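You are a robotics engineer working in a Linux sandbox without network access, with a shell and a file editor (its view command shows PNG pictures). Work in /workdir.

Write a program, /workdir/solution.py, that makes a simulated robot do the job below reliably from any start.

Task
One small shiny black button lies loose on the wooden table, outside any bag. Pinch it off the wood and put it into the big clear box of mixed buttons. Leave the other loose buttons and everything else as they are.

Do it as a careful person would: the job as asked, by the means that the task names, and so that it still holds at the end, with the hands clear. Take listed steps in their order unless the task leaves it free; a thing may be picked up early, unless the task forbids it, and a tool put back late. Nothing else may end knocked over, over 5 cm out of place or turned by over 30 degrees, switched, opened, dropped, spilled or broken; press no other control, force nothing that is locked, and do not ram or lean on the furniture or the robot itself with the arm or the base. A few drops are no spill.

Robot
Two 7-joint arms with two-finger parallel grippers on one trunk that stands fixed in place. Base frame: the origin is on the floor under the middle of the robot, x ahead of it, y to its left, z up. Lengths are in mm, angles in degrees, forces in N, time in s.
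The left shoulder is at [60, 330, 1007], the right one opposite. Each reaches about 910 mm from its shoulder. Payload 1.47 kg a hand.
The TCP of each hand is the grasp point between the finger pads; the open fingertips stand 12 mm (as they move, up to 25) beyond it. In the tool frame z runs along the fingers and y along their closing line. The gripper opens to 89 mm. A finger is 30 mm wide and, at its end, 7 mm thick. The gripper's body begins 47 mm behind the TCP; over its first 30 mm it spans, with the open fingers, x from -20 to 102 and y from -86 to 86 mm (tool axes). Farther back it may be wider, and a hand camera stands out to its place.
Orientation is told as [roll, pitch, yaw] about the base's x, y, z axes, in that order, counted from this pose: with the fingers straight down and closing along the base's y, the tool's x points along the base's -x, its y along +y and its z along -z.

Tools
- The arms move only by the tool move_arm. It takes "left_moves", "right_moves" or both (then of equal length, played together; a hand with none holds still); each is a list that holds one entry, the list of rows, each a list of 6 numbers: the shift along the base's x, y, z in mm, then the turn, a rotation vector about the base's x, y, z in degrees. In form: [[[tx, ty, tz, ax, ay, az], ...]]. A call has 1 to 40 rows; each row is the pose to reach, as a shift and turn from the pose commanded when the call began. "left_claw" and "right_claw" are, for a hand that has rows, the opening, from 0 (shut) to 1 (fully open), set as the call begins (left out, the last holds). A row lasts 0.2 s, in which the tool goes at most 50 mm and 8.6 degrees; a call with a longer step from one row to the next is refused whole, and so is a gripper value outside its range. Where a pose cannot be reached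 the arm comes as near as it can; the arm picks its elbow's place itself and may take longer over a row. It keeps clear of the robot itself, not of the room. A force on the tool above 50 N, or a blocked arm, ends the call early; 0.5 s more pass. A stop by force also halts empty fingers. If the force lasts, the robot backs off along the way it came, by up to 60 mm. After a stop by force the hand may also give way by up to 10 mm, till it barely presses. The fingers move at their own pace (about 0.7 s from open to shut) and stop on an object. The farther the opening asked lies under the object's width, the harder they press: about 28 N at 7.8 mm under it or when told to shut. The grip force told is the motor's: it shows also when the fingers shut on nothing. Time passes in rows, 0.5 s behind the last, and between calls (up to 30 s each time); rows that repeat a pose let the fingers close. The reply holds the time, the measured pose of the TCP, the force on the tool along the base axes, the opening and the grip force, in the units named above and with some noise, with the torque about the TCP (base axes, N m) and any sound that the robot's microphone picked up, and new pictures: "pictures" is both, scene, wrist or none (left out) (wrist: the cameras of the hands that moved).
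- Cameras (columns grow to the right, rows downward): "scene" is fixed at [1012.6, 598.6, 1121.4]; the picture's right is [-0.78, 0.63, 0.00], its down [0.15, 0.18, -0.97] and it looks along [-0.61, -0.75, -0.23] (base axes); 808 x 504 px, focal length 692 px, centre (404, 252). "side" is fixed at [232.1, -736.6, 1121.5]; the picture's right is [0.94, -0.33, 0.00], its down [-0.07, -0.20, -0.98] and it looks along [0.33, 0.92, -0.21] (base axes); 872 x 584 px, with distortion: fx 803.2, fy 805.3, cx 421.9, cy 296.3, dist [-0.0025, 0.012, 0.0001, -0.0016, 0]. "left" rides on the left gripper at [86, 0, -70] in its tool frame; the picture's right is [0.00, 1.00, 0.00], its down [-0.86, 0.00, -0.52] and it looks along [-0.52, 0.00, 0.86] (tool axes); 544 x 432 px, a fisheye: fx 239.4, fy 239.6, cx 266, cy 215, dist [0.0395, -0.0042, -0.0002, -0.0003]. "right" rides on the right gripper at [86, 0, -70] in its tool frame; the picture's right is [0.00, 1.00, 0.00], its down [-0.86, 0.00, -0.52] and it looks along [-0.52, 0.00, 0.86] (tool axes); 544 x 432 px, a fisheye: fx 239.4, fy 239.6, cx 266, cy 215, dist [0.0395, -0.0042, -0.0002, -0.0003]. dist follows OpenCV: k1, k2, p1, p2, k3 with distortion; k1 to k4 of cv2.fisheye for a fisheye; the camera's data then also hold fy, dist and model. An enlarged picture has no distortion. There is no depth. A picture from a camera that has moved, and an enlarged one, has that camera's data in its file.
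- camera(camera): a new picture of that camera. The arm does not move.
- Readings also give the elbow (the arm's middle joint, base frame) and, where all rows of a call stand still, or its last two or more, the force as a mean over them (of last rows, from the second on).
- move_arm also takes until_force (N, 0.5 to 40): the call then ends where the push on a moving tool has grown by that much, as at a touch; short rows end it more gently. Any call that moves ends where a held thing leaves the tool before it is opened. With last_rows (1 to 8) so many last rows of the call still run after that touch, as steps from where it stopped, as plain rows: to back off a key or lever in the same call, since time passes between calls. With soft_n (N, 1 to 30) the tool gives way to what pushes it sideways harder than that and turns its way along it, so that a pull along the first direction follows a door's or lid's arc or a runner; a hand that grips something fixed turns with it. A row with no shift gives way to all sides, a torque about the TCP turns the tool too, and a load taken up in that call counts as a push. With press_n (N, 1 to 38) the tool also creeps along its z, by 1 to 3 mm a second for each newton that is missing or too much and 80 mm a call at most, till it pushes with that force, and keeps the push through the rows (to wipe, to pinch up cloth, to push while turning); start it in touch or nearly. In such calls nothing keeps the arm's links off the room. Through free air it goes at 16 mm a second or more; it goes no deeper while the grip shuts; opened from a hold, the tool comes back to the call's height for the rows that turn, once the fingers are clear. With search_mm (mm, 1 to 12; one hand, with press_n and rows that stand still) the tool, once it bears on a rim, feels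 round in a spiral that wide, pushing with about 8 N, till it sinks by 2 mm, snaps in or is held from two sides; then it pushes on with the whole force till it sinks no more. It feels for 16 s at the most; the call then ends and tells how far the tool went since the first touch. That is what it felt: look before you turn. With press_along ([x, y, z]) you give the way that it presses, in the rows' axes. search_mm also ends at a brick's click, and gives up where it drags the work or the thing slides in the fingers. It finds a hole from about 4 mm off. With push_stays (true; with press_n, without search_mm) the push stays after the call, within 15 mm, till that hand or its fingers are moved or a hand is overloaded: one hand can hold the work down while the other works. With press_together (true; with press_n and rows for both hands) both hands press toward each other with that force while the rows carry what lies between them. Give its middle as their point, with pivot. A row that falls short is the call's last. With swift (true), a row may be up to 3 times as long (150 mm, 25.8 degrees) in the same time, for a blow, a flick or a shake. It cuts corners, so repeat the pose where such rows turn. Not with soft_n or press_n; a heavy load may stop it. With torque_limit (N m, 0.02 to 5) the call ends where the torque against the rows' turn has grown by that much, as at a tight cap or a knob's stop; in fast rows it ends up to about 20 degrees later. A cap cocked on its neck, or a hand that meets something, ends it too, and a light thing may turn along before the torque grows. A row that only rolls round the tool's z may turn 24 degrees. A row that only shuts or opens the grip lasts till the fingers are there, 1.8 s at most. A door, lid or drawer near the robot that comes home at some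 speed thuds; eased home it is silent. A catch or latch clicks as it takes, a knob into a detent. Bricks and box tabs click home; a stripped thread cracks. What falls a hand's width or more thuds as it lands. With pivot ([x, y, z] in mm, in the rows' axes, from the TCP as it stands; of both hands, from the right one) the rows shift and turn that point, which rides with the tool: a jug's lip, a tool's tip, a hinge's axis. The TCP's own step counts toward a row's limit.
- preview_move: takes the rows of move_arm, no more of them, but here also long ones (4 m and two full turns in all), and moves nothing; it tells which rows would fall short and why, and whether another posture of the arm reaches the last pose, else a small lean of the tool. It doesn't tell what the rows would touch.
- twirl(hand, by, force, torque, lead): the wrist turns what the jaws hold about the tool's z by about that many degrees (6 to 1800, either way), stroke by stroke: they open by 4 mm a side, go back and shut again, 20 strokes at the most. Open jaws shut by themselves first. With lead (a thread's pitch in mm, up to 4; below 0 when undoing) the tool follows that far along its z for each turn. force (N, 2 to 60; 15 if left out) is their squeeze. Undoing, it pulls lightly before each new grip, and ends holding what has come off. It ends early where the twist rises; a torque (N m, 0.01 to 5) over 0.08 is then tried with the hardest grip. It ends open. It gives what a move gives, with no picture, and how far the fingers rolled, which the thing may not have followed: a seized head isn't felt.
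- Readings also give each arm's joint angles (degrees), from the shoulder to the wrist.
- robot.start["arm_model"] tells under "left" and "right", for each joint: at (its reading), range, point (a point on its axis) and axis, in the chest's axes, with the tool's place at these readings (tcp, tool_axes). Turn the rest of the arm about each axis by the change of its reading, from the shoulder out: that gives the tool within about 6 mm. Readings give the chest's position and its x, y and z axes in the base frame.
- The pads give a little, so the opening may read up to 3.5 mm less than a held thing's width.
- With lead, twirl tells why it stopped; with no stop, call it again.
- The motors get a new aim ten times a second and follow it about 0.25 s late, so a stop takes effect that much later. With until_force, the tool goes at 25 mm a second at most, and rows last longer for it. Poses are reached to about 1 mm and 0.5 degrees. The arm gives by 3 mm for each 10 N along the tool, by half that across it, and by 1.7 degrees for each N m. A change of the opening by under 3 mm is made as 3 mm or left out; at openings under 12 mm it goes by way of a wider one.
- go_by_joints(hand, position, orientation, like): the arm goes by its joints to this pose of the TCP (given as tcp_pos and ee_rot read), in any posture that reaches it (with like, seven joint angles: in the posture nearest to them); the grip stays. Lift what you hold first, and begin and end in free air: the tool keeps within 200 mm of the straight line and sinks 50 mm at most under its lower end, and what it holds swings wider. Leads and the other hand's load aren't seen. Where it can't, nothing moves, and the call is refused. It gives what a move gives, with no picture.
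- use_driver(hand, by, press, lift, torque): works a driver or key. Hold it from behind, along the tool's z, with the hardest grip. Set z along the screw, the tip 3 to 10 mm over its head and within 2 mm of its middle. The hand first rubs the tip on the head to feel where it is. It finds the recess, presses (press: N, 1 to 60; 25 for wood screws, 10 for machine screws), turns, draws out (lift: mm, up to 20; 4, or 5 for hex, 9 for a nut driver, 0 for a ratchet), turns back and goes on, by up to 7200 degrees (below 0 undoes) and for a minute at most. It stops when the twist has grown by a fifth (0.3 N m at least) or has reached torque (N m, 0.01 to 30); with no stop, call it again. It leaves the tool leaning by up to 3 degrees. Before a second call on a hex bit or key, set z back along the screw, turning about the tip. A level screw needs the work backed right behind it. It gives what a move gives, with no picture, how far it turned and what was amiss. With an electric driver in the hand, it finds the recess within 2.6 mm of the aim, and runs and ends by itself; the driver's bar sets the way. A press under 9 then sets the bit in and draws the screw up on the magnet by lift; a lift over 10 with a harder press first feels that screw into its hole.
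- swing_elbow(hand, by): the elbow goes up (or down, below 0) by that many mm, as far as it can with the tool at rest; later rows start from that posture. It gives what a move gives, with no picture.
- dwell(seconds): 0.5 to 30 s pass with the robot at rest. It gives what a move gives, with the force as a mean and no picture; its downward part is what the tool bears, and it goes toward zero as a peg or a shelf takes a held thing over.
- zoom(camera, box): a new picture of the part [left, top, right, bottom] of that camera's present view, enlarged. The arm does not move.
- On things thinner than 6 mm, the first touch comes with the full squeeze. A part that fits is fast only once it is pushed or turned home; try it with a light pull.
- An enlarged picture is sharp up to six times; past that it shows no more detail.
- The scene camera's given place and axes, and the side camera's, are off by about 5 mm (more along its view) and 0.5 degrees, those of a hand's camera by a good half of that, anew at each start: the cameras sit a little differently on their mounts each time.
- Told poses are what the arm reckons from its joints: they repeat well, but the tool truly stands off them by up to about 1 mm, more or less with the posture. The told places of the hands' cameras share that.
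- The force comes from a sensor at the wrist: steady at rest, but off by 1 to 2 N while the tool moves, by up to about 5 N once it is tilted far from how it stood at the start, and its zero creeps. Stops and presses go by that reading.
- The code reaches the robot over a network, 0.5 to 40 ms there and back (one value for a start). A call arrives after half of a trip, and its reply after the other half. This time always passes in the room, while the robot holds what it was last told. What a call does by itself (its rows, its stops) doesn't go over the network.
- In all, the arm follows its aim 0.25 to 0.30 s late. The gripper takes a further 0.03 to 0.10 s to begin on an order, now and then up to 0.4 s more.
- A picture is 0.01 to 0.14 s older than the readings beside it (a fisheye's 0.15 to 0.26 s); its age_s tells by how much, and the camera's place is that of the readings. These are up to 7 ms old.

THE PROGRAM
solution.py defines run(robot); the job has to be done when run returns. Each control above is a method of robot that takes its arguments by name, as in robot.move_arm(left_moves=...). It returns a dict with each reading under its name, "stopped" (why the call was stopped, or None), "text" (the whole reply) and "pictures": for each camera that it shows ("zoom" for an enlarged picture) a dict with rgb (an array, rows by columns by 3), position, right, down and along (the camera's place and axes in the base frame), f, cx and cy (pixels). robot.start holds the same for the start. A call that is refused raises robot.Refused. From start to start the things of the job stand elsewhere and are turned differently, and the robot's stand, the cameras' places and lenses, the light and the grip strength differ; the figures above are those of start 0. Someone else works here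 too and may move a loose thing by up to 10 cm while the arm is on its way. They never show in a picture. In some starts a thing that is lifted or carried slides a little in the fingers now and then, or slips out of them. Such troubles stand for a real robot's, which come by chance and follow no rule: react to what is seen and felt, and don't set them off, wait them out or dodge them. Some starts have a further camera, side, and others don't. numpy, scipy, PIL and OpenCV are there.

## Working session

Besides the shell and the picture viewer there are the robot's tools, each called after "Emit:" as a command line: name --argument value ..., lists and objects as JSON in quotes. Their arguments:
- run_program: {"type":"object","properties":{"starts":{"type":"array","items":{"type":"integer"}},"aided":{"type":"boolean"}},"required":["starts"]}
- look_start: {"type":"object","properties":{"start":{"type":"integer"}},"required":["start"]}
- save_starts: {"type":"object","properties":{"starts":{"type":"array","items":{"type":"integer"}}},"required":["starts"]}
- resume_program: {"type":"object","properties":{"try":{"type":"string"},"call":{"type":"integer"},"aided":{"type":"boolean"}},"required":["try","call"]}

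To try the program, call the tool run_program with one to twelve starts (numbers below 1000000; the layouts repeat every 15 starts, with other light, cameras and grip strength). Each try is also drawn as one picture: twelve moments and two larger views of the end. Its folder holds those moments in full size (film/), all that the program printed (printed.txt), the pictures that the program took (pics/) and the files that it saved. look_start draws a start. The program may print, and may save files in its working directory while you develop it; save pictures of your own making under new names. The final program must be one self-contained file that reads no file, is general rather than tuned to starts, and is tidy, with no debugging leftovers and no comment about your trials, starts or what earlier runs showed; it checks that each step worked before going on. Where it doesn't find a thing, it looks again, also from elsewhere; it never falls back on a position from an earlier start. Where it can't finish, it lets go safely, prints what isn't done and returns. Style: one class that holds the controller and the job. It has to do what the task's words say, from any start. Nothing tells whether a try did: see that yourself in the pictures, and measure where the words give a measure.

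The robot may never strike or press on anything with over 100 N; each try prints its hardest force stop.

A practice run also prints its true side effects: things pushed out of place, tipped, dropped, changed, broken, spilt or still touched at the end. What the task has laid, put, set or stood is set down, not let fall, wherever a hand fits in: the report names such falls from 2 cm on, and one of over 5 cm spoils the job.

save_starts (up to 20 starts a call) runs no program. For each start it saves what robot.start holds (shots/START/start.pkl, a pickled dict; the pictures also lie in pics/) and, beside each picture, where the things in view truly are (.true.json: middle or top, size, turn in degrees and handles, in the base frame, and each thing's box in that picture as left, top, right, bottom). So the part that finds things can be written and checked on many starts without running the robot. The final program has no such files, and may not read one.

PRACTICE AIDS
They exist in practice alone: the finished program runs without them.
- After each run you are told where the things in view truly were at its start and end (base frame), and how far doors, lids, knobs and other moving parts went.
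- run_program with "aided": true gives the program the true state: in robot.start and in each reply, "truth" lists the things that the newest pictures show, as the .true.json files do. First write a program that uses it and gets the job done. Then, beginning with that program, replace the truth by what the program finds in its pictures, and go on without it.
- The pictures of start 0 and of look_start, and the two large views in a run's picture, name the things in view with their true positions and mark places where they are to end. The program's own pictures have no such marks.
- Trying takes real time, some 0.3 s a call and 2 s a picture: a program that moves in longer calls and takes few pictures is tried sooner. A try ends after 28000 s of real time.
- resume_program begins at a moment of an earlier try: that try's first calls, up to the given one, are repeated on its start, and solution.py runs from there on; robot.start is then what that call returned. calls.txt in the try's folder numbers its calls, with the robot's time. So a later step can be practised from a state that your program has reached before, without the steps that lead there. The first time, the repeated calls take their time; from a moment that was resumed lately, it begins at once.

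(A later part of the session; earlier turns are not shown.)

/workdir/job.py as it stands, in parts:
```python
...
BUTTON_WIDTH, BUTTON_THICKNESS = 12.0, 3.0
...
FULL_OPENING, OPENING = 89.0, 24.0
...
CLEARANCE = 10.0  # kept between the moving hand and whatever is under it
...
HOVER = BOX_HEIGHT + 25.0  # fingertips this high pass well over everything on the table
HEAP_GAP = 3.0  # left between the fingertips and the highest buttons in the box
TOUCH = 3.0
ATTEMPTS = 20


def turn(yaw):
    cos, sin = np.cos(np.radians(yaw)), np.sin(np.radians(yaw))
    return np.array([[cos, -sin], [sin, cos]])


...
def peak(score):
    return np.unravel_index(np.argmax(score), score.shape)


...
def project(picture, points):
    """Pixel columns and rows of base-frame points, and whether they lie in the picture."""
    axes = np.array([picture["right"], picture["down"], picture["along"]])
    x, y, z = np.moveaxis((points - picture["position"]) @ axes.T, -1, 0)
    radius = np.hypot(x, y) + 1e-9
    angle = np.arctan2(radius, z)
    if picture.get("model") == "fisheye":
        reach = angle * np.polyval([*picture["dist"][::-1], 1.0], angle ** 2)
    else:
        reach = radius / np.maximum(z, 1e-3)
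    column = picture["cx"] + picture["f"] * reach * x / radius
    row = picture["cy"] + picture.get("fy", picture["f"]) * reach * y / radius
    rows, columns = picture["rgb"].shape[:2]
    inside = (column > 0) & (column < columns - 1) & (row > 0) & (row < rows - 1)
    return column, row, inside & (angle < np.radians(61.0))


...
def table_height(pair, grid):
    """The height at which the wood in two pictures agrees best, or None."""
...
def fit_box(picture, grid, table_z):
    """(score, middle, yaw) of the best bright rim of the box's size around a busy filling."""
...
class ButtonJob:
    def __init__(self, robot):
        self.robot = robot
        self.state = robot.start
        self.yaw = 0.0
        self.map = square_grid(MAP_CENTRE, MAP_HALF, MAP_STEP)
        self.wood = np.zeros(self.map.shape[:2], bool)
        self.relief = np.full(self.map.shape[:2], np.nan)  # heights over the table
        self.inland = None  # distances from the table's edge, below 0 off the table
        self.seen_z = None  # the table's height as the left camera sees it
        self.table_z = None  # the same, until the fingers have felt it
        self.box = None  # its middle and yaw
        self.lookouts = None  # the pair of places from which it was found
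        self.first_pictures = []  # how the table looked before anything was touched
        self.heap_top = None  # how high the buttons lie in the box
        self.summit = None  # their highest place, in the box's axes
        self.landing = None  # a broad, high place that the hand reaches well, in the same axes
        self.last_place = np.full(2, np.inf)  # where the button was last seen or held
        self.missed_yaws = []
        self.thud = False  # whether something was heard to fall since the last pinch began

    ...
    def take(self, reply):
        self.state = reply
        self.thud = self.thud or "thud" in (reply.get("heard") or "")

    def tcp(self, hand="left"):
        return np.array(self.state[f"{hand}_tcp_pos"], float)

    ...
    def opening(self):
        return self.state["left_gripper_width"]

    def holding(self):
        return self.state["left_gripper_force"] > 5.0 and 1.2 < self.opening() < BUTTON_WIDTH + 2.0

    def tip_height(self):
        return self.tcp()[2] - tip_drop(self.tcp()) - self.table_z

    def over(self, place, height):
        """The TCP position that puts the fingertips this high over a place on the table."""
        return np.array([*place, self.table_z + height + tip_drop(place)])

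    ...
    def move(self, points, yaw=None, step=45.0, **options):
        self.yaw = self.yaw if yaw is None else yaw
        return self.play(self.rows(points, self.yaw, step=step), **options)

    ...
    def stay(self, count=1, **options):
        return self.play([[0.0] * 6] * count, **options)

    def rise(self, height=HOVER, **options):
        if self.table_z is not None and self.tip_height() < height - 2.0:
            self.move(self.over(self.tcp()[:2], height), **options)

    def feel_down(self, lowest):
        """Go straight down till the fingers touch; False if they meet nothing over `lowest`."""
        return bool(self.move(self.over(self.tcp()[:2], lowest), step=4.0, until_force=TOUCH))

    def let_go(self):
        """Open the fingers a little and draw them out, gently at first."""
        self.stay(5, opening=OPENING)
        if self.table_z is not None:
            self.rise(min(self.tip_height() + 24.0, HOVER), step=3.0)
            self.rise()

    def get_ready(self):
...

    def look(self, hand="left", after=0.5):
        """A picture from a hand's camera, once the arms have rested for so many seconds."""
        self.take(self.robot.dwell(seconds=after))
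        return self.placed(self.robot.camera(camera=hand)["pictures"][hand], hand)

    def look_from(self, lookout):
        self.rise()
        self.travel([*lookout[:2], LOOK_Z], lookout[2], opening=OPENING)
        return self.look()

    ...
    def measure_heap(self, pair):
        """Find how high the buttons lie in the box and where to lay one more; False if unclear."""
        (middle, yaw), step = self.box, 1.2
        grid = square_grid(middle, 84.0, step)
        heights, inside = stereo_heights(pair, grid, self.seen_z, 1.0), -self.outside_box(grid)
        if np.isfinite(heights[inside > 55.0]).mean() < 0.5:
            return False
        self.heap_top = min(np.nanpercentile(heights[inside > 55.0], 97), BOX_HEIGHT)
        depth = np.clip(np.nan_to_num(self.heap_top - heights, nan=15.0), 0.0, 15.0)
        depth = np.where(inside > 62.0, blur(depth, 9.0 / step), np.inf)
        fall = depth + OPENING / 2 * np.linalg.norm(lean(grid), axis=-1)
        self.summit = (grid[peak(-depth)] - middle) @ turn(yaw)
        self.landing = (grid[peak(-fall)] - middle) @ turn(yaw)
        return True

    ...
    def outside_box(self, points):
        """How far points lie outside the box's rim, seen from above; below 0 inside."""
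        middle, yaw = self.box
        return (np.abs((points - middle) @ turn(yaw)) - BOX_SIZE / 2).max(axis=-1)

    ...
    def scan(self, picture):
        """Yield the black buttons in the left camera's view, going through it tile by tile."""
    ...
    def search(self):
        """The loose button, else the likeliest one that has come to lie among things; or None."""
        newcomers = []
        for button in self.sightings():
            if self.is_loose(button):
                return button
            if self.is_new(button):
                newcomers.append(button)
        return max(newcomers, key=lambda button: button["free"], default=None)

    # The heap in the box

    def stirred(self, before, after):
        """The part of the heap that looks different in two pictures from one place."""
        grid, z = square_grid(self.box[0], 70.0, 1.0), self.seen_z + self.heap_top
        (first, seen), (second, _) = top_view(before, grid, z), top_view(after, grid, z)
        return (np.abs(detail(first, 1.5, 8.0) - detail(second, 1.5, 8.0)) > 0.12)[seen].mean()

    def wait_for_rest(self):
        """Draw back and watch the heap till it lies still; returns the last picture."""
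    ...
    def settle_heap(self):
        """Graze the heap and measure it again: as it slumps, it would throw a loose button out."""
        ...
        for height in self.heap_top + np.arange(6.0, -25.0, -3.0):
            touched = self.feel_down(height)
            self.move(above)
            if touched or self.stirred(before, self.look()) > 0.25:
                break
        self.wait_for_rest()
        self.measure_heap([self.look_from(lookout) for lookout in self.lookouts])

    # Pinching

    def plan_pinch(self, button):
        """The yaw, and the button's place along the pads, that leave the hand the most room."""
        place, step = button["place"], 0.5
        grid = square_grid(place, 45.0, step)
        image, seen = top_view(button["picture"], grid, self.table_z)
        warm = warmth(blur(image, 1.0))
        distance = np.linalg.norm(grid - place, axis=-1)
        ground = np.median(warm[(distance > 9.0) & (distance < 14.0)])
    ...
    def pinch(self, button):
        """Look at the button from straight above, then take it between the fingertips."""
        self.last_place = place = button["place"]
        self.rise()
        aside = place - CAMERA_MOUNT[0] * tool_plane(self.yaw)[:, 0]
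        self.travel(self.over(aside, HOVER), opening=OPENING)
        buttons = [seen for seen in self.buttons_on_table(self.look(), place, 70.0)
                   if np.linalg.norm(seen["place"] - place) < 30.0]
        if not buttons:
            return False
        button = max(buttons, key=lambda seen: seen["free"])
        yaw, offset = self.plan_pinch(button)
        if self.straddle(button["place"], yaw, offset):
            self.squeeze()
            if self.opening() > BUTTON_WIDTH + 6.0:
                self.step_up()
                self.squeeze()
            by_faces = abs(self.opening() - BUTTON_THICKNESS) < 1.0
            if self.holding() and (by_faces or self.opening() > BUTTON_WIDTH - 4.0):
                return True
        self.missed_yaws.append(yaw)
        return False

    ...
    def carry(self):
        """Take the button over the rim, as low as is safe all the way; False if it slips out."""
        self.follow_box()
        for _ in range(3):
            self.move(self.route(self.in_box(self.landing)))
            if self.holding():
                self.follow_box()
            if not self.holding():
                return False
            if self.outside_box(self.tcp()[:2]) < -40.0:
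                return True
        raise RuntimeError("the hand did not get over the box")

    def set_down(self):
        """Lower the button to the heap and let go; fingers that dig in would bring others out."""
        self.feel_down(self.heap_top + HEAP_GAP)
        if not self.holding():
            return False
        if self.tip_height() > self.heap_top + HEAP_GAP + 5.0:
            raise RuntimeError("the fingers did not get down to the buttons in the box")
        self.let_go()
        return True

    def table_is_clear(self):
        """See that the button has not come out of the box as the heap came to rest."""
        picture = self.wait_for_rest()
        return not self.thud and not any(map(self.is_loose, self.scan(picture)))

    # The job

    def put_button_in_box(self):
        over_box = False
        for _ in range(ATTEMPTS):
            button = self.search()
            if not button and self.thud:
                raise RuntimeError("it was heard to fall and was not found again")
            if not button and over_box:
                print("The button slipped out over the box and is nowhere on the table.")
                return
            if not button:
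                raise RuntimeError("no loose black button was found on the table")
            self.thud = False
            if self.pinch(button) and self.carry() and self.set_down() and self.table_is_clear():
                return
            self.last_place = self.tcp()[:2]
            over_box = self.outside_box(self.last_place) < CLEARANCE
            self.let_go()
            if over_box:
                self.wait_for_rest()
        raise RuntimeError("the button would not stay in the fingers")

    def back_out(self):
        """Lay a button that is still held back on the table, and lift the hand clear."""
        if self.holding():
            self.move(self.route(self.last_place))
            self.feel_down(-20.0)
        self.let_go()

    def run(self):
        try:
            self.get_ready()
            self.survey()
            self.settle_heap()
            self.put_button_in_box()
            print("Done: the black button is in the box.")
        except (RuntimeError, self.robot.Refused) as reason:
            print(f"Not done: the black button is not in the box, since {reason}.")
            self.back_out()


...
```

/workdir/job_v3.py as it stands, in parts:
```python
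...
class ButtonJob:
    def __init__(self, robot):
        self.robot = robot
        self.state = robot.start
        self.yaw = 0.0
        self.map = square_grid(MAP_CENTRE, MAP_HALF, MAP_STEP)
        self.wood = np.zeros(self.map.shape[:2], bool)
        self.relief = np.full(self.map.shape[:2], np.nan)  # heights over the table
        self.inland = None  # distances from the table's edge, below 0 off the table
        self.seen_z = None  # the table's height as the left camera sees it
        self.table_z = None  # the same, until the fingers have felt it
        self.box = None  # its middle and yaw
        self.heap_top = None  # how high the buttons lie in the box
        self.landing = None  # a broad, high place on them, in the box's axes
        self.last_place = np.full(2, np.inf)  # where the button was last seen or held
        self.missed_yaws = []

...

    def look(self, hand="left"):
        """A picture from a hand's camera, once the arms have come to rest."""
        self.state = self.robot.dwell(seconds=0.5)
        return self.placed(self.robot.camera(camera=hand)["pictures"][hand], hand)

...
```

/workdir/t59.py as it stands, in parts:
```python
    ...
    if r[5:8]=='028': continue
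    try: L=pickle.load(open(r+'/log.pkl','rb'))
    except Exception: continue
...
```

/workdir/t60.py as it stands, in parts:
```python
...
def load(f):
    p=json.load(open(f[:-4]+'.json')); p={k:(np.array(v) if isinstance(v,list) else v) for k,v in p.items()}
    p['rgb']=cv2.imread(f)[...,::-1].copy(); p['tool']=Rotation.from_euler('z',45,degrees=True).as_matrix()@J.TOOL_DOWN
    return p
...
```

```bash
cd /workdir; cat > solution.py <<'E'
def run(robot):
    s = robot.start
    print(s["left_gripper_width"], s["left_gripper_force"], s["left_tcp_pos"])
    for dz in (30, 0):
        s = robot.move_arm(left_moves=[[[0, 0, dz, 0, 0, 0]] * 3], pictures="wrist")
        print(s["left_gripper_width"], s["left_gripper_force"], s["left_tcp_pos"], s["stopped"])
E
```

```text
(no output)
```

Emit:
resume_program --try "043_start82" --call 117 --aided true

```text
start 82: the program ran to its end; ended at 153 s after 2 calls; force stops 0; side effects: zip bag was pushed out of place; zip bag is still touched; picture: runs/046_start82/film.png
truly, at the start (base frame, mm): small button middle [407.0, 206.0, 741.0], turned -171.0 degrees; button box middle [722.0, -71.0, 779.0], turned -44.0 degrees; large button middle [608.0, 43.0, 742.0], turned 52.0 degrees; large button middle [625.0, 71.0, 742.0], turned 12.0 degrees; zip bag middle [581.0, 124.0, 740.0]
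truly, at the end (base frame, mm): small button middle [727.0, -20.0, 793.0], turned 4.0 degrees; button box middle [722.0, -71.0, 779.0], turned -44.0 degrees; zip bag middle [713.0, 137.0, 768.0]; small button middle [696.0, 105.0, 741.0], turned 83.0 degrees; large button middle [652.0, 87.0, 742.0], turned -28.0 degrees; large button middle [625.0, 71.0, 742.0], turned 12.0 degrees; zip bag middle [772.0, 123.0, 743.0]; zip bag middle [752.0, 191.0, 741.0]; large button middle [608.0, 43.0, 742.0], turned 52.0 degrees; large button middle [778.0, 39.0, 742.0], turned 110.0 degrees; zip bag middle [581.0, 124.0, 740.0]; zip bag middle [752.0, 209.0, 741.0]; bag of large cream buttons middle [822.0, 83.0, 753.0], turned -45.0 degrees; bag of blue buttons middle [839.0, 117.0, 746.0], turned -45.0 degrees; zip bag middle [784.0, 235.0, 742.0]; bag of small white buttons middle [848.0, 160.0, 753.0], turned -45.0 degrees
1.5 24.5 [693.1, 109.5, 767.4]
1.5 27.7 [692.1, 109.3, 795.5] None
1.5 28.4 [692.2, 109.2, 795.9] None
```

```bash
cd /workdir; python3 - <<'E'
s=open('job.py').read()
def rep(a,b,n=1):
    global s
    assert s.count(a)==n,(a,s.count(a)); s=s.replace(a,b)
def cut(a,b):
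    global s
    i,j=s.index(a),s.index(b); s=s[:i]+s[j:]
cut("    # The heap in the box\n","    # Pinching\n")
rep("            self.settle_heap()\n","")
rep("HEAP_GAP = 3.0  # left between the fingertips and the highest buttons in the box\n",
    "HEAP_DIP = 2.0  # how far the fingertips go below the highest buttons in the box\n"
    "WELL_INSIDE = 40.0  # what is let go this far inside the rim lands on the heap\n")
rep("ATTEMPTS = 20\n","ATTEMPTS, MISSES = 20, 8\n")
rep("        self.summit = None  # their highest place, in the box's axes\n","")
rep("        self.landing = None  # a broad, high place that the hand reaches well, in the same axes\n",
    "        self.landing = None  # a broad, high place on them, in the box's axes\n")
rep("        self.summit = (grid[peak(-depth)] - middle) @ turn(yaw)\n","")
rep("            by_faces = abs(self.opening() - BUTTON_THICKNESS) < 1.0\n",
    "            by_faces = button[\"on_edge\"] and abs(self.opening() - BUTTON_THICKNESS) < 1.0\n")
rep('''        """Open the fingers a little and draw them out, gently at first."""
        self.stay(5, opening=OPENING)
        if self.table_z is not None:
            self.rise(min(self.tip_height() + 24.0, HOVER), step=3.0)
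            self.rise()
''','''        """Open the fingers a little and draw them straight out."""
        for _ in range(3):
            self.stay(opening=OPENING)
            if self.opening() > BUTTON_WIDTH + 6.0:
                break
        self.rise()
''')
rep('''    def rise(self, height=HOVER, **options):
        if self.table_z is not None and self.tip_height() < height - 2.0:
            self.move(self.over(self.tcp()[:2], height), **options)
''','''    def rise(self):
        if self.table_z is not None and self.tip_height() < HOVER - 2.0:
            self.move(self.over(self.tcp()[:2], HOVER), step=20.0)
''')
rep("            if self.outside_box(self.tcp()[:2]) < -40.0:\n","            if self.outside_box(self.tcp()[:2]) < -WELL_INSIDE:\n")
cut("    def set_down(self):","    # The job\n")
rep("    # The job\n",'''    def lower_to_heap(self):
        """Bring the button down to the others; fingers that dig in would bring some of them out."""
        self.feel_down(self.heap_top - HEAP_DIP)
        if self.holding() and self.tip_height() > self.heap_top + 5.0:
            raise RuntimeError("the fingers did not get down to the buttons in the box")

    def table_is_clear(self):
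        """Draw the hand back and see that the button lies nowhere outside the box."""
        picture = self.look_from(self.lookouts[1])
        return not any(map(self.is_loose, self.scan(picture))) and not self.thud

    # The job
''')
cut("    def put_button_in_box(self):","    def back_out(self):")
rep("    def back_out(self):",'''    def put_button_in_box(self):
        over_box = False
        for _ in range(ATTEMPTS):
            button = self.search()
            if not button and self.thud:
                raise RuntimeError("it was heard to fall and was not found again")
            if not button and over_box:
                print("The button slipped out over the box and is nowhere on the table.")
                return
            if not button:
                raise RuntimeError("no loose black button was found on the table")
            self.thud = False
            if self.pinch(button) and self.carry():
                self.lower_to_heap()
            self.last_place = self.tcp()[:2]
            self.let_go()
            inside = -self.outside_box(self.last_place)
            if inside > WELL_INSIDE and self.table_is_clear():
                return
            if len(self.missed_yaws) == MISSES:
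                raise RuntimeError("it could not be pinched where it lies")
            over_box = inside > -CLEARANCE
        raise RuntimeError("the button would not stay in the fingers")

    def back_out(self):''')
rep('''    def look(self, hand="left", after=0.5):
        """A picture from a hand's camera, once the arms have rested for so many seconds."""
        self.take(self.robot.dwell(seconds=after))
''','''    def look(self, hand="left"):
        """A picture from a hand's camera, once the arms have come to rest."""
        self.take(self.robot.dwell(seconds=0.5))
''')
open('job.py','w').write(s)
E
cat > devwrap.py <<'E'


# ---- development wrapper ----
import pickle, time as _time, sys as _sys
_run = run
class _Proxy:
    def __init__(s, r):
        s._r = r; s.start = r.start; s.Refused = r.Refused; s.log = [("start", "start", {}, r.start)]; s.f = open("log.txt", "w")
    def __getattr__(s, n):
        def f(**k):
            fr = _sys._getframe(1); names = []
            while fr and fr.f_code.co_name not in ("run", "put_button_in_box"): names.append(fr.f_code.co_name); fr = fr.f_back
            tag = "/".join(x for x in names[::-1] if x not in ("play", "<listcomp>", "move"))
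            o = getattr(s._r, n)(**k)
            s.log.append((tag, n, k, o))
            b = [(t["centre"], t.get("tilt")) for t in o.get("truth", []) or [] if t["name"] == "small button" and t["size"][0] == 12.0][:1]
            rows = len((k.get("left_moves") or [[]])[0])
            print(len(s.log) - 1, tag, n, rows or "", o.get("time_s"), (o.get("stopped") or "")[:75], o.get("left_tcp_pos", ""), o.get("left_ee_rot", [""] * 3)[2], o.get("left_contact_force", ""), o.get("left_gripper_width", ""), o.get("left_gripper_force", ""), o.get("heard") or "", b or "", file=s.f, flush=True)
            return o
        return f
def _trace(cls, name, px):
    g = getattr(cls, name) if cls else globals()[name]
    def w(*a, **k):
        r = g(*a, **k)
        with np.printoptions(precision=1, suppress=True):
            extra = ""
            if name in ("carry", "pinch", "table_is_clear"):
                j = px.job = a[0]; extra = f"h={j.tip_height():.0f} w={j.state['left_gripper_width']} out={j.outside_box(j.tcp()[:2]):.0f}"
                if not r: px.short.append(f"{name}:NO({extra})")
            if name == "buttons_on_table":
                if r: print("   >> seen", [{k: v for k, v in b.items() if k != "picture"} for b in r], file=px.f, flush=True)
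            else: print("   >>", name, np.array(r).round(0).tolist() if name == "route" else r, extra, file=px.f, flush=True)
        return r
    if cls: setattr(cls, name, w)
    else: globals()[name] = w
def run(robot):
    px = _Proxy(robot); px.short = []
    for n in ("measure_heap", "plan_pinch", "route", "buttons_on_table", "carry", "pinch", "table_is_clear"): _trace(ButtonJob, n, px)
    for n in ("between_jaws", "fit_box", "table_height"): _trace(None, n, px)
    try:
        _run(px); j = px.job
        tr = [(t, o["time_s"], [x["centre"] for x in o["truth"] if x["name"] == "small button" and x["size"][0] == 12.0]) for t, n, k, o in px.log if n in ("move_arm", "dwell") and o.get("truth")]
        last = max(i for i, (t, s, c) in enumerate(tr) if "carry" in t or "lower" in t)
        c = np.array([c[0] for t, s, c in tr[last:] if c]); L = (c[:, :2] - j.box[0]) @ turn(j.box[1])
        px.short.append(f"at {L[0][0]:.0f},{L[0][1]:.0f} z {c[0][2]-740:.0f}>{c[-1][2]-740:.0f} d " + ",".join(f"{v:.0f}" for v in np.linalg.norm(np.diff(c, axis=0), axis=1)) + f" t={tr[-1][1]-tr[last][1]:.1f}")
    finally:
        print(" ".join(px.short))
        if KEEP:
            for t, n, k, o in px.log:
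                for p in o.get("pictures", {}).values(): p["rgb"] = cv2.imencode(".jpg", p["rgb"], [1, 97])[1]
            pickle.dump(px.log, open("log.pkl", "wb"))
KEEP = False
E
cp job.py job_v9.py; cat job.py devwrap.py > solution.py; python3 -c "import solution"; grep -n "lookouts\b" job.py | head -20
```

```text
313:        self.lookouts = None  # the pair of places from which it was found
464:        for self.lookouts in LOOKOUTS:
465:            pair = [self.look_from(lookout) for lookout in self.lookouts]
542:        for lookouts in LOOKOUTS:
544:            for lookout in lookouts:
703:        picture = self.look_from(self.lookouts[1])
```

Emit:
run_program --starts '[89,90,91,92,93,94,95,96,97,98,99,112]' --aided true

```text
start 89: the program ran to its end; ended at 51 s after 46 calls; force stops 0; side effects: none; picture: runs/047_start89/film.png
truly, at the start (base frame, mm): small button middle [421.0, 186.0, 741.0], turned -65.0 degrees; button box middle [722.0, -70.0, 779.0], turned -44.0 degrees; baseball cap middle [577.0, 317.0, 768.0]
truly, at the end (base frame, mm): small button middle [740.0, -69.0, 799.0], turned -52.0 degrees; button box middle [722.0, -70.0, 779.0], turned -44.0 degrees; zip bag middle [581.0, 124.0, 740.0]; baseball cap middle [577.0, 317.0, 768.0]; large button middle [625.0, 71.0, 742.0], turned 12.0 degrees; large button middle [608.0, 44.0, 742.0], turned 52.0 degrees; large button middle [652.0, 87.0, 742.0], turned -28.0 degrees; small button middle [692.0, 109.0, 741.0], turned 79.0 degrees; zip bag middle [720.0, 133.0, 741.0]; zip bag middle [752.0, 191.0, 740.0]; zip bag middle [752.0, 209.0, 741.0]; zip bag middle [776.0, 124.0, 743.0]; zip bag middle [783.0, 235.0, 742.0]; large button middle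 [778.0, 40.0, 742.0], turned 110.0 degrees; bag of large cream buttons middle [822.0, 84.0, 753.0], turned -45.0 degrees; bag of a few white buttons middle [802.0, 285.0, 743.0], turned -45.0 degrees
Done: the black button is in the box.
at 11,15 z 75>59 d 13,1,1,1 t=5.1

start 90: the program ran to its end; ended at 177 s after 150 calls; force stops 0; side effects: button black was dropped, not set down; small button was let fall 8 cm into its place; picture: runs/047_start90/film.png
truly, at the start (base frame, mm): small button middle [443.0, 164.0, 741.0], turned 13.0 degrees; button box middle [652.0, -70.0, 779.0], turned -44.0 degrees; baseball cap middle [507.0, 317.0, 768.0]; zip bag middle [511.0, 124.0, 740.0]; large button middle [554.0, 71.0, 742.0], turned 12.0 degrees; large button middle [538.0, 44.0, 742.0], turned 52.0 degrees; large button middle [581.0, 87.0, 742.0], turned -28.0 degrees; small button middle [621.0, 109.0, 741.0], turned 79.0 degrees; zip bag middle [649.0, 133.0, 741.0]; zip bag middle [681.0, 209.0, 741.0]; zip bag middle [681.0, 191.0, 740.0]; zip bag middle [705.0, 124.0, 743.0]; zip bag middle [713.0, 235.0, 742.0]; large button middle [708.0, 40.0, 742.0], turned 110.0 degrees; bag of a few white buttons middle [732.0, 285.0, 743.0], turned -45.0 degrees; bag of large cream buttons middle [751.0, 84.0, 753.0], turned -45.0 degrees
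truly, at the end (base frame, mm): small button middle [537.0, 8.0, 741.0], turned 9.0 degrees; button box middle [653.0, -71.0, 779.0], turned -44.0 degrees; large button middle [538.0, 44.0, 742.0], turned 53.0 degrees; large button middle [554.0, 71.0, 742.0], turned 12.0 degrees; large button middle [581.0, 87.0, 742.0], turned -28.0 degrees; zip bag middle [511.0, 124.0, 740.0]; small button middle [621.0, 109.0, 741.0], turned 79.0 degrees; zip bag middle [649.0, 133.0, 741.0]; large button middle [708.0, 40.0, 742.0], turned 110.0 degrees; zip bag middle [705.0, 124.0, 743.0]; bag of large cream buttons middle [751.0, 84.0, 753.0], turned -45.0 degrees; zip bag middle [681.0, 191.0, 740.0]; zip bag middle [681.0, 209.0, 741.0]; bag of blue buttons middle [769.0, 117.0, 746.0], turned -45.0 degrees; bag of small yellow buttons middle [807.0, 39.0, 752.0], turned -45.0 degrees; bag of blue buttons middle [806.0, 68.0, 748.0], turned -45.0 degrees
Not done: the black button is not in the box, since it could not be pinched where it lies.
carry:NO(h=84 w=0.0 out=-26) pinch:NO(h=78 w=24.0 out=13) pinch:NO(h=6 w=24.0 out=20) pinch:NO(h=6 w=24.0 out=19) pinch:NO(h=6 w=24.0 out=20) pinch:NO(h=6 w=24.0 out=20) pinch:NO(h=14 w=24.0 out=17) pinch:NO(h=6 w=24.0 out=18) pinch:NO(h=6 w=24.0 out=16) at -138,-20 z 1>1 d 0,0,0,0,0,0,0,0,0,0,0,0,0,0,0,0,0,0,0,0,0,0,0,0,0,0,0,0,0,0,0,0,0,0,0,0,0,0,0,0,0,0,0,0,0,0,0,0,0,0,0,0,0,0,0,0,0,0,0,0,0,0,0,0,0,0,0,0,0,0,0,0,0,0 t=138.1

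start 91: the program ran to its end; ended at 51 s after 46 calls; force stops 0; side effects: none; picture: runs/047_start91/film.png
truly, at the start (base frame, mm): small button middle [395.0, 206.0, 741.0], turned 1.0 degrees; button box middle [652.0, -71.0, 779.0], turned -44.0 degrees; large button middle [538.0, 43.0, 742.0], turned 52.0 degrees; large button middle [554.0, 71.0, 742.0], turned 12.0 degrees; large button middle [581.0, 87.0, 742.0], turned -28.0 degrees; zip bag middle [511.0, 124.0, 740.0]; small button middle [621.0, 108.0, 741.0], turned 79.0 degrees; baseball cap middle [507.0, 316.0, 768.0]; large button middle [708.0, 39.0, 742.0], turned 110.0 degrees; zip bag middle [649.0, 133.0, 741.0]
truly, at the end (base frame, mm): small button middle [657.0, -50.0, 797.0], turned 19.0 degrees; button box middle [652.0, -71.0, 779.0], turned -44.0 degrees; zip bag middle [511.0, 124.0, 740.0]; large button middle [581.0, 87.0, 742.0], turned -28.0 degrees; large button middle [554.0, 71.0, 742.0], turned 12.0 degrees; baseball cap middle [507.0, 316.0, 768.0]; small button middle [621.0, 108.0, 741.0], turned 79.0 degrees; large button middle [538.0, 43.0, 742.0], turned 52.0 degrees; zip bag middle [649.0, 133.0, 741.0]; zip bag middle [681.0, 191.0, 740.0]; zip bag middle [681.0, 209.0, 741.0]; zip bag middle [705.0, 124.0, 743.0]; zip bag middle [713.0, 235.0, 742.0]; large button middle [708.0, 39.0, 742.0], turned 110.0 degrees; bag of large cream buttons middle [751.0, 83.0, 753.0], turned -45.0 degrees; bag of blue buttons middle [769.0, 117.0, 746.0], turned -45.0 degrees
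Done: the black button is in the box.
at 7,10 z 68>56 d 17,1,1,1 t=5.8

start 92: the program ran to its end; ended at 74 s after 79 calls; force stops 0; side effects: button black does not stay where it was left; picture: runs/047_start92/film.png
truly, at the start (base frame, mm): small button middle [536.0, 95.0, 741.0], turned 137.0 degrees; button box middle [722.0, -70.0, 779.0], turned -44.0 degrees; baseball cap middle [577.0, 317.0, 768.0]; zip bag middle [581.0, 124.0, 740.0]; large button middle [625.0, 71.0, 742.0], turned 12.0 degrees; large button middle [608.0, 44.0, 742.0], turned 52.0 degrees
truly, at the end (base frame, mm): small button middle [743.0, -62.0, 799.0], turned 139.0 degrees; button box middle [722.0, -70.0, 779.0], turned -44.0 degrees; zip bag middle [580.0, 124.0, 741.0]; baseball cap middle [577.0, 317.0, 768.0]; large button middle [625.0, 71.0, 742.0], turned 12.0 degrees; large button middle [608.0, 44.0, 742.0], turned 52.0 degrees; large button middle [652.0, 87.0, 742.0], turned -28.0 degrees; small button middle [692.0, 109.0, 741.0], turned 79.0 degrees; zip bag middle [720.0, 133.0, 741.0]; zip bag middle [752.0, 191.0, 740.0]; zip bag middle [752.0, 209.0, 741.0]; zip bag middle [776.0, 124.0, 743.0]; zip bag middle [783.0, 235.0, 742.0]; large button middle [778.0, 40.0, 742.0], turned 110.0 degrees; bag of large cream buttons middle [822.0, 84.0, 753.0], turned -45.0 degrees; bag of a few white buttons middle [802.0, 285.0, 743.0], turned -45.0 degrees
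Done: the black button is in the box.
carry:NO(h=73 w=0.0 out=49) at 5,12 z 80>59 d 21,1,1,1 t=5.8

start 93: the program ran to its end; ended at 179 s after 158 calls; force stops 0; side effects: button black was dropped, not set down; small button was let fall 22 cm into its place; picture: runs/047_start93/film.png
truly, at the start (base frame, mm): small button middle [439.0, 176.0, 741.0], turned 110.0 degrees; button box middle [687.0, -35.0, 779.0], turned -44.0 degrees; baseball cap middle [542.0, 352.0, 768.0]; zip bag middle [546.0, 160.0, 740.0]; large button middle [590.0, 107.0, 742.0], turned 12.0 degrees; large button middle [573.0, 79.0, 742.0], turned 52.0 degrees; large button middle [616.0, 122.0, 742.0], turned -28.0 degrees; small button middle [656.0, 144.0, 741.0], turned 79.0 degrees; zip bag middle [685.0, 169.0, 741.0]; zip bag middle [716.0, 244.0, 741.0]; zip bag middle [716.0, 227.0, 740.0]
truly, at the end (base frame, mm): small button middle [620.0, 100.0, 741.0], turned 143.0 degrees; button box middle [689.0, -39.0, 779.0], turned -44.0 degrees; large button middle [621.0, 125.0, 742.0], turned -28.0 degrees; large button middle [593.0, 106.0, 742.0], turned 12.0 degrees; large button middle [573.0, 79.0, 742.0], turned 52.0 degrees; small button middle [656.0, 144.0, 741.0], turned 79.0 degrees; zip bag middle [546.0, 160.0, 740.0]; zip bag middle [685.0, 169.0, 741.0]; large button middle [743.0, 75.0, 742.0], turned 110.0 degrees; zip bag middle [741.0, 159.0, 743.0]; bag of large cream buttons middle [787.0, 119.0, 753.0], turned -45.0 degrees; zip bag middle [716.0, 227.0, 740.0]; zip bag middle [716.0, 244.0, 741.0]; bag of blue buttons middle [804.0, 152.0, 746.0], turned -45.0 degrees; bag of small white buttons middle [813.0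, 195.0, 753.0], turned -45.0 degrees; zip bag middle [748.0, 271.0, 742.0]
Not done: the black button is not in the box, since it could not be pinched where it lies.
table_is_clear:NO(h=273 w=23.9 out=107) pinch:NO(h=4 w=23.9 out=17) pinch:NO(h=6 w=23.9 out=13) pinch:NO(h=14 w=23.9 out=4) pinch:NO(h=4 w=23.9 out=11) pinch:NO(h=4 w=23.9 out=13) pinch:NO(h=4 w=23.9 out=11) pinch:NO(h=4 w=23.9 out=11) pinch:NO(h=4 w=23.9 out=11) at 5,9 z 71>1 d 63,37,227,0,0,0,0,0,0,0,0,0,0,0,0,0,0,0,0,0,0,0,0,0,0,0,0,0,0,0,0,0,0,0,0,0,0,0,0,0,0,0,0,0,0,0,0,0,0,0,0,0,0,0,0,0,0,0,0,0,0,0,0,0,0,0,0,0,0,0,0 t=133.9

start 94: the program ran to its end; ended at 49 s after 41 calls; force stops 0; side effects: none; picture: runs/047_start94/film.png
truly, at the start (base frame, mm): small button middle [474.0, 209.0, 741.0], turned -42.0 degrees; button box middle [722.0, -70.0, 779.0], turned -44.0 degrees; large button middle [608.0, 44.0, 742.0], turned 52.0 degrees; large button middle [625.0, 71.0, 742.0], turned 12.0 degrees; baseball cap middle [577.0, 317.0, 768.0]; zip bag middle [581.0, 124.0, 740.0]; large button middle [652.0, 87.0, 742.0], turned -28.0 degrees
truly, at the end (base frame, mm): small button middle [742.0, -67.0, 795.0], turned -39.0 degrees; button box middle [722.0, -70.0, 779.0], turned -44.0 degrees; zip bag middle [581.0, 124.0, 740.0]; baseball cap middle [577.0, 317.0, 768.0]; large button middle [625.0, 71.0, 742.0], turned 12.0 degrees; large button middle [608.0, 44.0, 742.0], turned 52.0 degrees; large button middle [652.0, 87.0, 742.0], turned -28.0 degrees; small button middle [692.0, 109.0, 741.0], turned 79.0 degrees; zip bag middle [720.0, 133.0, 741.0]; zip bag middle [752.0, 191.0, 740.0]; zip bag middle [752.0, 209.0, 741.0]; zip bag middle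 [776.0, 124.0, 743.0]; zip bag middle [783.0, 235.0, 742.0]; large button middle [778.0, 40.0, 742.0], turned 110.0 degrees; bag of large cream buttons middle [822.0, 84.0, 753.0], turned -45.0 degrees; bag of a few white buttons middle [802.0, 285.0, 743.0], turned -45.0 degrees
Done: the black button is in the box.
at 9,20 z 78>55 d 22,0,1,1 t=6.2

start 95: the program ran to its end; ended at 53 s after 40 calls; force stops 0; side effects: none; picture: runs/047_start95/film.png
truly, at the start (base frame, mm): small button middle [415.0, 275.0, 741.0], turned 134.0 degrees; button box middle [722.0, 0.0, 779.0], turned -44.0 degrees; baseball cap middle [577.0, 387.0, 768.0]; zip bag middle [581.0, 195.0, 740.0]; large button middle [608.0, 114.0, 742.0], turned 52.0 degrees; large button middle [625.0, 142.0, 742.0], turned 12.0 degrees; zip bag middle [752.0, 280.0, 741.0]; large button middle [652.0, 158.0, 742.0], turned -28.0 degrees; zip bag middle [752.0, 262.0, 740.0]; small button middle [692.0, 179.0, 741.0], turned 79.0 degrees; zip bag middle [720.0, 204.0, 741.0]; zip bag middle [783.0, 306.0, 742.0]; bag of a few white buttons middle [802.0, 356.0, 743.0], turned -45.0 degrees
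truly, at the end (base frame, mm): small button middle [684.0, 5.0, 792.0], turned 136.0 degrees; button box middle [722.0, 0.0, 779.0], turned -44.0 degrees; zip bag middle [581.0, 195.0, 740.0]; large button middle [608.0, 114.0, 742.0], turned 52.0 degrees; large button middle [625.0, 142.0, 742.0], turned 12.0 degrees; large button middle [652.0, 158.0, 742.0], turned -28.0 degrees; small button middle [692.0, 179.0, 741.0], turned 79.0 degrees; baseball cap middle [577.0, 387.0, 768.0]; zip bag middle [720.0, 204.0, 741.0]; zip bag middle [776.0, 195.0, 743.0]; zip bag middle [752.0, 262.0, 740.0]; large button middle [778.0, 110.0, 742.0], turned 110.0 degrees; zip bag middle [752.0, 280.0, 741.0]; bag of large cream buttons middle [822.0, 154.0, 753.0], turned -45.0 degrees; zip bag middle [783.0, 306.0, 742.0]; bag of blue buttons middle [839.0, 188.0, 746.0], turned -45.0 degrees
Done: the black button is in the box.
at -32,-23 z 68>53 d 14,1,1,0 t=5.8

start 96: the program ran to its end; ended at 87 s after 96 calls; force stops 0; side effects: none; picture: runs/047_start96/film.png
truly, at the start (base frame, mm): small button middle [641.0, 251.0, 741.0], turned 159.0 degrees; button box middle [687.0, -35.0, 779.0], turned -44.0 degrees; baseball cap middle [542.0, 352.0, 768.0]; zip bag middle [546.0, 160.0, 740.0]; large button middle [590.0, 107.0, 742.0], turned 12.0 degrees; large button middle [573.0, 79.0, 742.0], turned 52.0 degrees; large button middle [616.0, 122.0, 742.0], turned -28.0 degrees; small button middle [656.0, 144.0, 741.0], turned 79.0 degrees; zip bag middle [685.0, 169.0, 741.0]; zip bag middle [716.0, 244.0, 741.0]; zip bag middle [716.0, 227.0, 740.0]
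truly, at the end (base frame, mm): small button middle [707.0, -38.0, 797.0], turned -123.0 degrees; button box middle [687.0, -35.0, 779.0], turned -44.0 degrees; zip bag middle [546.0, 160.0, 740.0]; large button middle [590.0, 107.0, 742.0], turned 12.0 degrees; large button middle [573.0, 79.0, 742.0], turned 52.0 degrees; large button middle [616.0, 122.0, 742.0], turned -28.0 degrees; small button middle [656.0, 144.0, 741.0], turned 79.0 degrees; baseball cap middle [542.0, 352.0, 768.0]; zip bag middle [685.0, 169.0, 741.0]; zip bag middle [716.0, 227.0, 740.0]; zip bag middle [716.0, 244.0, 741.0]; zip bag middle [741.0, 159.0, 743.0]; large button middle [743.0, 75.0, 742.0], turned 110.0 degrees; bag of large cream buttons middle [787.0, 119.0, 753.0], turned -45.0 degrees; zip bag middle [748.0, 271.0, 742.0]; bag of blue buttons middle [804.0, 152.0, 746.0], turned -45.0 degrees
Done: the black button is in the box.
carry:NO(h=38 w=0.0 out=103) at 7,15 z 72>57 d 16,1,1,0 t=5.9

start 97: the program ran to its end; ended at 52 s after 46 calls; force stops 0; side effects: none; picture: runs/047_start97/film.png
truly, at the start (base frame, mm): small button middle [407.0, 207.0, 741.0], turned -171.0 degrees; button box middle [722.0, -70.0, 779.0], turned -44.0 degrees; baseball cap middle [577.0, 317.0, 768.0]; zip bag middle [581.0, 124.0, 740.0]; large button middle [625.0, 71.0, 742.0], turned 12.0 degrees; large button middle [608.0, 44.0, 742.0], turned 52.0 degrees; large button middle [652.0, 87.0, 742.0], turned -28.0 degrees; small button middle [692.0, 109.0, 741.0], turned 79.0 degrees; zip bag middle [720.0, 133.0, 741.0]
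truly, at the end (base frame, mm): small button middle [743.0, -64.0, 797.0], turned -172.0 degrees; button box middle [722.0, -70.0, 779.0], turned -44.0 degrees; zip bag middle [581.0, 124.0, 740.0]; baseball cap middle [577.0, 317.0, 768.0]; large button middle [625.0, 71.0, 742.0], turned 12.0 degrees; large button middle [608.0, 44.0, 742.0], turned 52.0 degrees; large button middle [652.0, 87.0, 742.0], turned -28.0 degrees; small button middle [692.0, 109.0, 741.0], turned 79.0 degrees; zip bag middle [720.0, 133.0, 741.0]; zip bag middle [752.0, 191.0, 740.0]; zip bag middle [752.0, 209.0, 741.0]; zip bag middle [776.0, 124.0, 743.0]; zip bag middle [783.0, 235.0, 742.0]; large button middle [778.0, 40.0, 742.0], turned 110.0 degrees; bag of large cream buttons middle [822.0, 84.0, 753.0], turned -45.0 degrees; bag of a few white buttons middle [802.0, 285.0, 743.0], turned -45.0 degrees
Done: the black button is in the box.
at 9,8 z 77>57 d 19,1,0,1 t=6.3

start 98: the program ran to its end; ended at 52 s after 46 calls; force stops 0; side effects: none; picture: runs/047_start98/film.png
truly, at the start (base frame, mm): small button middle [450.0, 275.0, 741.0], turned -94.0 degrees; button box middle [722.0, 0.0, 779.0], turned -44.0 degrees; baseball cap middle [578.0, 387.0, 768.0]; zip bag middle [581.0, 195.0, 740.0]; large button middle [608.0, 114.0, 742.0], turned 52.0 degrees; large button middle [625.0, 142.0, 742.0], turned 12.0 degrees; large button middle [652.0, 157.0, 742.0], turned -28.0 degrees; small button middle [692.0, 179.0, 741.0], turned 79.0 degrees; zip bag middle [752.0, 279.0, 741.0]; zip bag middle [720.0, 204.0, 741.0]; zip bag middle [752.0, 262.0, 740.0]; zip bag middle [784.0, 306.0, 742.0]
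truly, at the end (base frame, mm): small button middle [737.0, -3.0, 799.0], turned -86.0 degrees; button box middle [722.0, 0.0, 779.0], turned -44.0 degrees; zip bag middle [581.0, 195.0, 740.0]; large button middle [608.0, 114.0, 742.0], turned 52.0 degrees; large button middle [625.0, 142.0, 742.0], turned 12.0 degrees; large button middle [652.0, 157.0, 742.0], turned -28.0 degrees; small button middle [692.0, 179.0, 741.0], turned 79.0 degrees; baseball cap middle [578.0, 387.0, 768.0]; zip bag middle [720.0, 204.0, 741.0]; zip bag middle [776.0, 194.0, 743.0]; zip bag middle [752.0, 262.0, 740.0]; large button middle [778.0, 110.0, 742.0], turned 110.0 degrees; zip bag middle [752.0, 279.0, 741.0]; bag of large cream buttons middle [822.0, 154.0, 753.0], turned -45.0 degrees; zip bag middle [784.0, 306.0, 742.0]; bag of blue buttons middle [839.0, 187.0, 746.0], turned -45.0 degrees
Done: the black button is in the box.
at 5,11 z 71>59 d 12,0,1,0 t=5.6

start 99: the program ran to its end; ended at 52 s after 46 calls; force stops 0; side effects: none; picture: runs/047_start99/film.png
truly, at the start (base frame, mm): small button middle [421.0, 159.0, 741.0], turned 60.0 degrees; button box middle [722.0, -71.0, 779.0], turned -44.0 degrees; baseball cap middle [578.0, 316.0, 768.0]; zip bag middle [581.0, 124.0, 740.0]; large button middle [625.0, 71.0, 742.0], turned 12.0 degrees; large button middle [608.0, 43.0, 742.0], turned 52.0 degrees; large button middle [652.0, 87.0, 742.0], turned -28.0 degrees; small button middle [692.0, 108.0, 741.0], turned 79.0 degrees; zip bag middle [720.0, 133.0, 741.0]; zip bag middle [752.0, 209.0, 741.0]; zip bag middle [752.0, 191.0, 740.0]
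truly, at the end (base frame, mm): small button middle [719.0, -84.0, 797.0], turned 97.0 degrees; button box middle [722.0, -71.0, 779.0], turned -44.0 degrees; zip bag middle [581.0, 124.0, 740.0]; baseball cap middle [578.0, 316.0, 768.0]; large button middle [625.0, 71.0, 742.0], turned 12.0 degrees; large button middle [608.0, 43.0, 742.0], turned 52.0 degrees; large button middle [652.0, 87.0, 742.0], turned -28.0 degrees; small button middle [692.0, 108.0, 741.0], turned 79.0 degrees; zip bag middle [720.0, 133.0, 741.0]; zip bag middle [752.0, 191.0, 740.0]; zip bag middle [752.0, 209.0, 741.0]; zip bag middle [776.0, 124.0, 743.0]; zip bag middle [784.0, 235.0, 742.0]; large button middle [778.0, 39.0, 742.0], turned 110.0 degrees; bag of large cream buttons middle [822.0, 83.0, 753.0], turned -45.0 degrees; bag of a few white buttons middle [803.0, 285.0, 743.0], turned -45.0 degrees
Done: the black button is in the box.
at 9,1 z 73>57 d 18,4,0,0 t=5.8

start 112: the program ran to its end; ended at 53 s after 46 calls; force stops 0; side effects: none; picture: runs/047_start112/film.png
truly, at the start (base frame, mm): small button middle [407.0, 207.0, 741.0], turned -171.0 degrees; button box middle [722.0, -70.0, 779.0], turned -44.0 degrees; baseball cap middle [577.0, 317.0, 768.0]; zip bag middle [581.0, 124.0, 740.0]; large button middle [608.0, 44.0, 742.0], turned 52.0 degrees; large button middle [625.0, 71.0, 742.0], turned 12.0 degrees; large button middle [652.0, 87.0, 742.0], turned -28.0 degrees; small button middle [692.0, 109.0, 741.0], turned 79.0 degrees; zip bag middle [720.0, 133.0, 741.0]; zip bag middle [752.0, 209.0, 741.0]; zip bag middle [752.0, 191.0, 740.0]; zip bag middle [783.0, 235.0, 742.0]; bag of a few white buttons middle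 [802.0, 285.0, 743.0], turned -45.0 degrees
truly, at the end (base frame, mm): small button middle [742.0, -72.0, 800.0], turned 112.0 degrees; button box middle [722.0, -70.0, 779.0], turned -44.0 degrees; zip bag middle [581.0, 124.0, 740.0]; baseball cap middle [577.0, 317.0, 768.0]; large button middle [625.0, 71.0, 742.0], turned 12.0 degrees; large button middle [608.0, 44.0, 742.0], turned 52.0 degrees; large button middle [652.0, 87.0, 742.0], turned -28.0 degrees; small button middle [692.0, 109.0, 741.0], turned 79.0 degrees; zip bag middle [720.0, 133.0, 741.0]; zip bag middle [752.0, 191.0, 740.0]; zip bag middle [752.0, 209.0, 741.0]; zip bag middle [776.0, 124.0, 743.0]; zip bag middle [783.0, 235.0, 742.0]; large button middle [778.0, 40.0, 742.0], turned 110.0 degrees; bag of large cream buttons middle [822.0, 84.0, 753.0], turned -45.0 degrees; bag of a few white buttons middle [802.0, 285.0, 743.0], turned -45.0 degrees
Done: the black button is in the box.
at 10,13 z 72>59 d 14,0,0,1 t=5.1
```

```bash
cd /workdir; cat > t61.py <<'E'
import pickle,glob,re,numpy as np,job_v8 as J,t60,os
import matplotlib; matplotlib.use('Agg'); import matplotlib.pyplot as plt
rows=[]; R=J.turn(-44)
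for r in sorted(glob.glob('runs/0[0-3]*')):
    try: L=pickle.load(open(r+'/log.pkl','rb'))
    except Exception: continue
    if len(L[0])!=4 or not L[0][3].get('truth'): continue
    box=[t for e in L[:12] for t in e[3].get('truth') or [] if t['name']=='button box']
    if not box: continue
    c=np.array(box[0]['centre'][:2]); T=[]
    for t,n,k,o in L:
        b=[x for x in o.get('truth') or [] if x['name']=='small button' and x['size'][0]==12]
        if b and o.get('time_s'):
            p=np.array(b[0]['centre']); l=(p[:2]-c)@R
            if T or (o['left_gripper_force']<5 and abs(l[0])<120 and abs(l[1])<80): T.append((o['time_s'],*l,p[2]-740))
    if len(T)<2: continue
    T=np.array(T); step=np.linalg.norm(np.diff(T[:,1:],axis=0),axis=1)
    rows.append((r[5:],T[0,1],T[0,2],T[0,3],T[-1,0]-T[0,0],step.max(),np.linalg.norm(T[-1,1:]-T[0,1:])))
for r in sorted(glob.glob('runs/04[34]*')):
    rec,marks,box=pickle.load(open(r+'/y.pkl','rb')); A=np.array(rec)
    for k,i,j in marks:
        P=A[i:j,1+4*k:4+4*k]; l=(P[0,:2]-box[0])@R
        if abs(l[0])<120: rows.append((r[5:],*l,P[1,2]-740,A[j-1,0]-A[i,0],np.linalg.norm(np.diff(P,axis=0),axis=1).max(),np.linalg.norm(P[-1]-P[1])))
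for r in sorted(glob.glob('runs/047*')):
    m=re.search(r'at (-?\d+),(-?\d+) z (\d+)>(\d+) d (\S+)',open(r+'/printed.txt').read())
    if int(m[1])>-120: d=max(map(int,m[5].split(','))); rows.append((r[5:],int(m[1]),int(m[2]),int(m[4]),6,99 if '92' in r[8:] else d,0))
for r in sorted(glob.glob('runs/040*')):
    fs=sorted(glob.glob(r+'/pics/*_left.png'))[1:]; P=[t60.load(f) for f in fs[:22]]
    near=lambda p,q: np.linalg.norm(p['position']-q['position'])<8
    ks=[k for k in range(2,len(P)-1) if near(P[k],P[0]) and near(P[k+1],P[1])]
    class Rb: start={}
    j=J.ButtonJob(Rb); j.seen_z=J.table_height(P[:2],j.map); s,*j.box=max((J.fit_box(p,j.map,j.seen_z) for p in P[:2]),key=lambda f:f[0])
    j.measure_heap(P[ks[0]:ks[0]+2]); rows.append((r[5:],*j.landing,j.heap_top,30,99 if r[-3:] in('101','106','109') else 0,0))
pickle.dump(rows,open('spots.pkl','wb'))
plt.figure(figsize=(11,6.5))
for n,x,y,z,t,st,d in rows:
    ev=st>40; plt.plot(x,y,'o',color='r' if ev else 'orange' if d>25 else 'g',ms=9 if ev else 5)
    if ev: plt.text(x+1,y+1,n.replace('start',''),fontsize=9); print(n,round(x),round(y),round(z),round(t),round(st))
plt.axis('equal'); plt.grid(); plt.title(f'{len(rows)} placements'); plt.savefig('v/m.png',dpi=90,bbox_inches='tight')
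E
python3 t61.py
```

```text
Traceback (most recent call last):
  File "/workdir/t61.py", line 2, in <module>
    import matplotlib; matplotlib.use('Agg'); import matplotlib.pyplot as plt
    ^^^^^^^^^^^^^^^^^
ModuleNotFoundError: No module named 'matplotlib'
```

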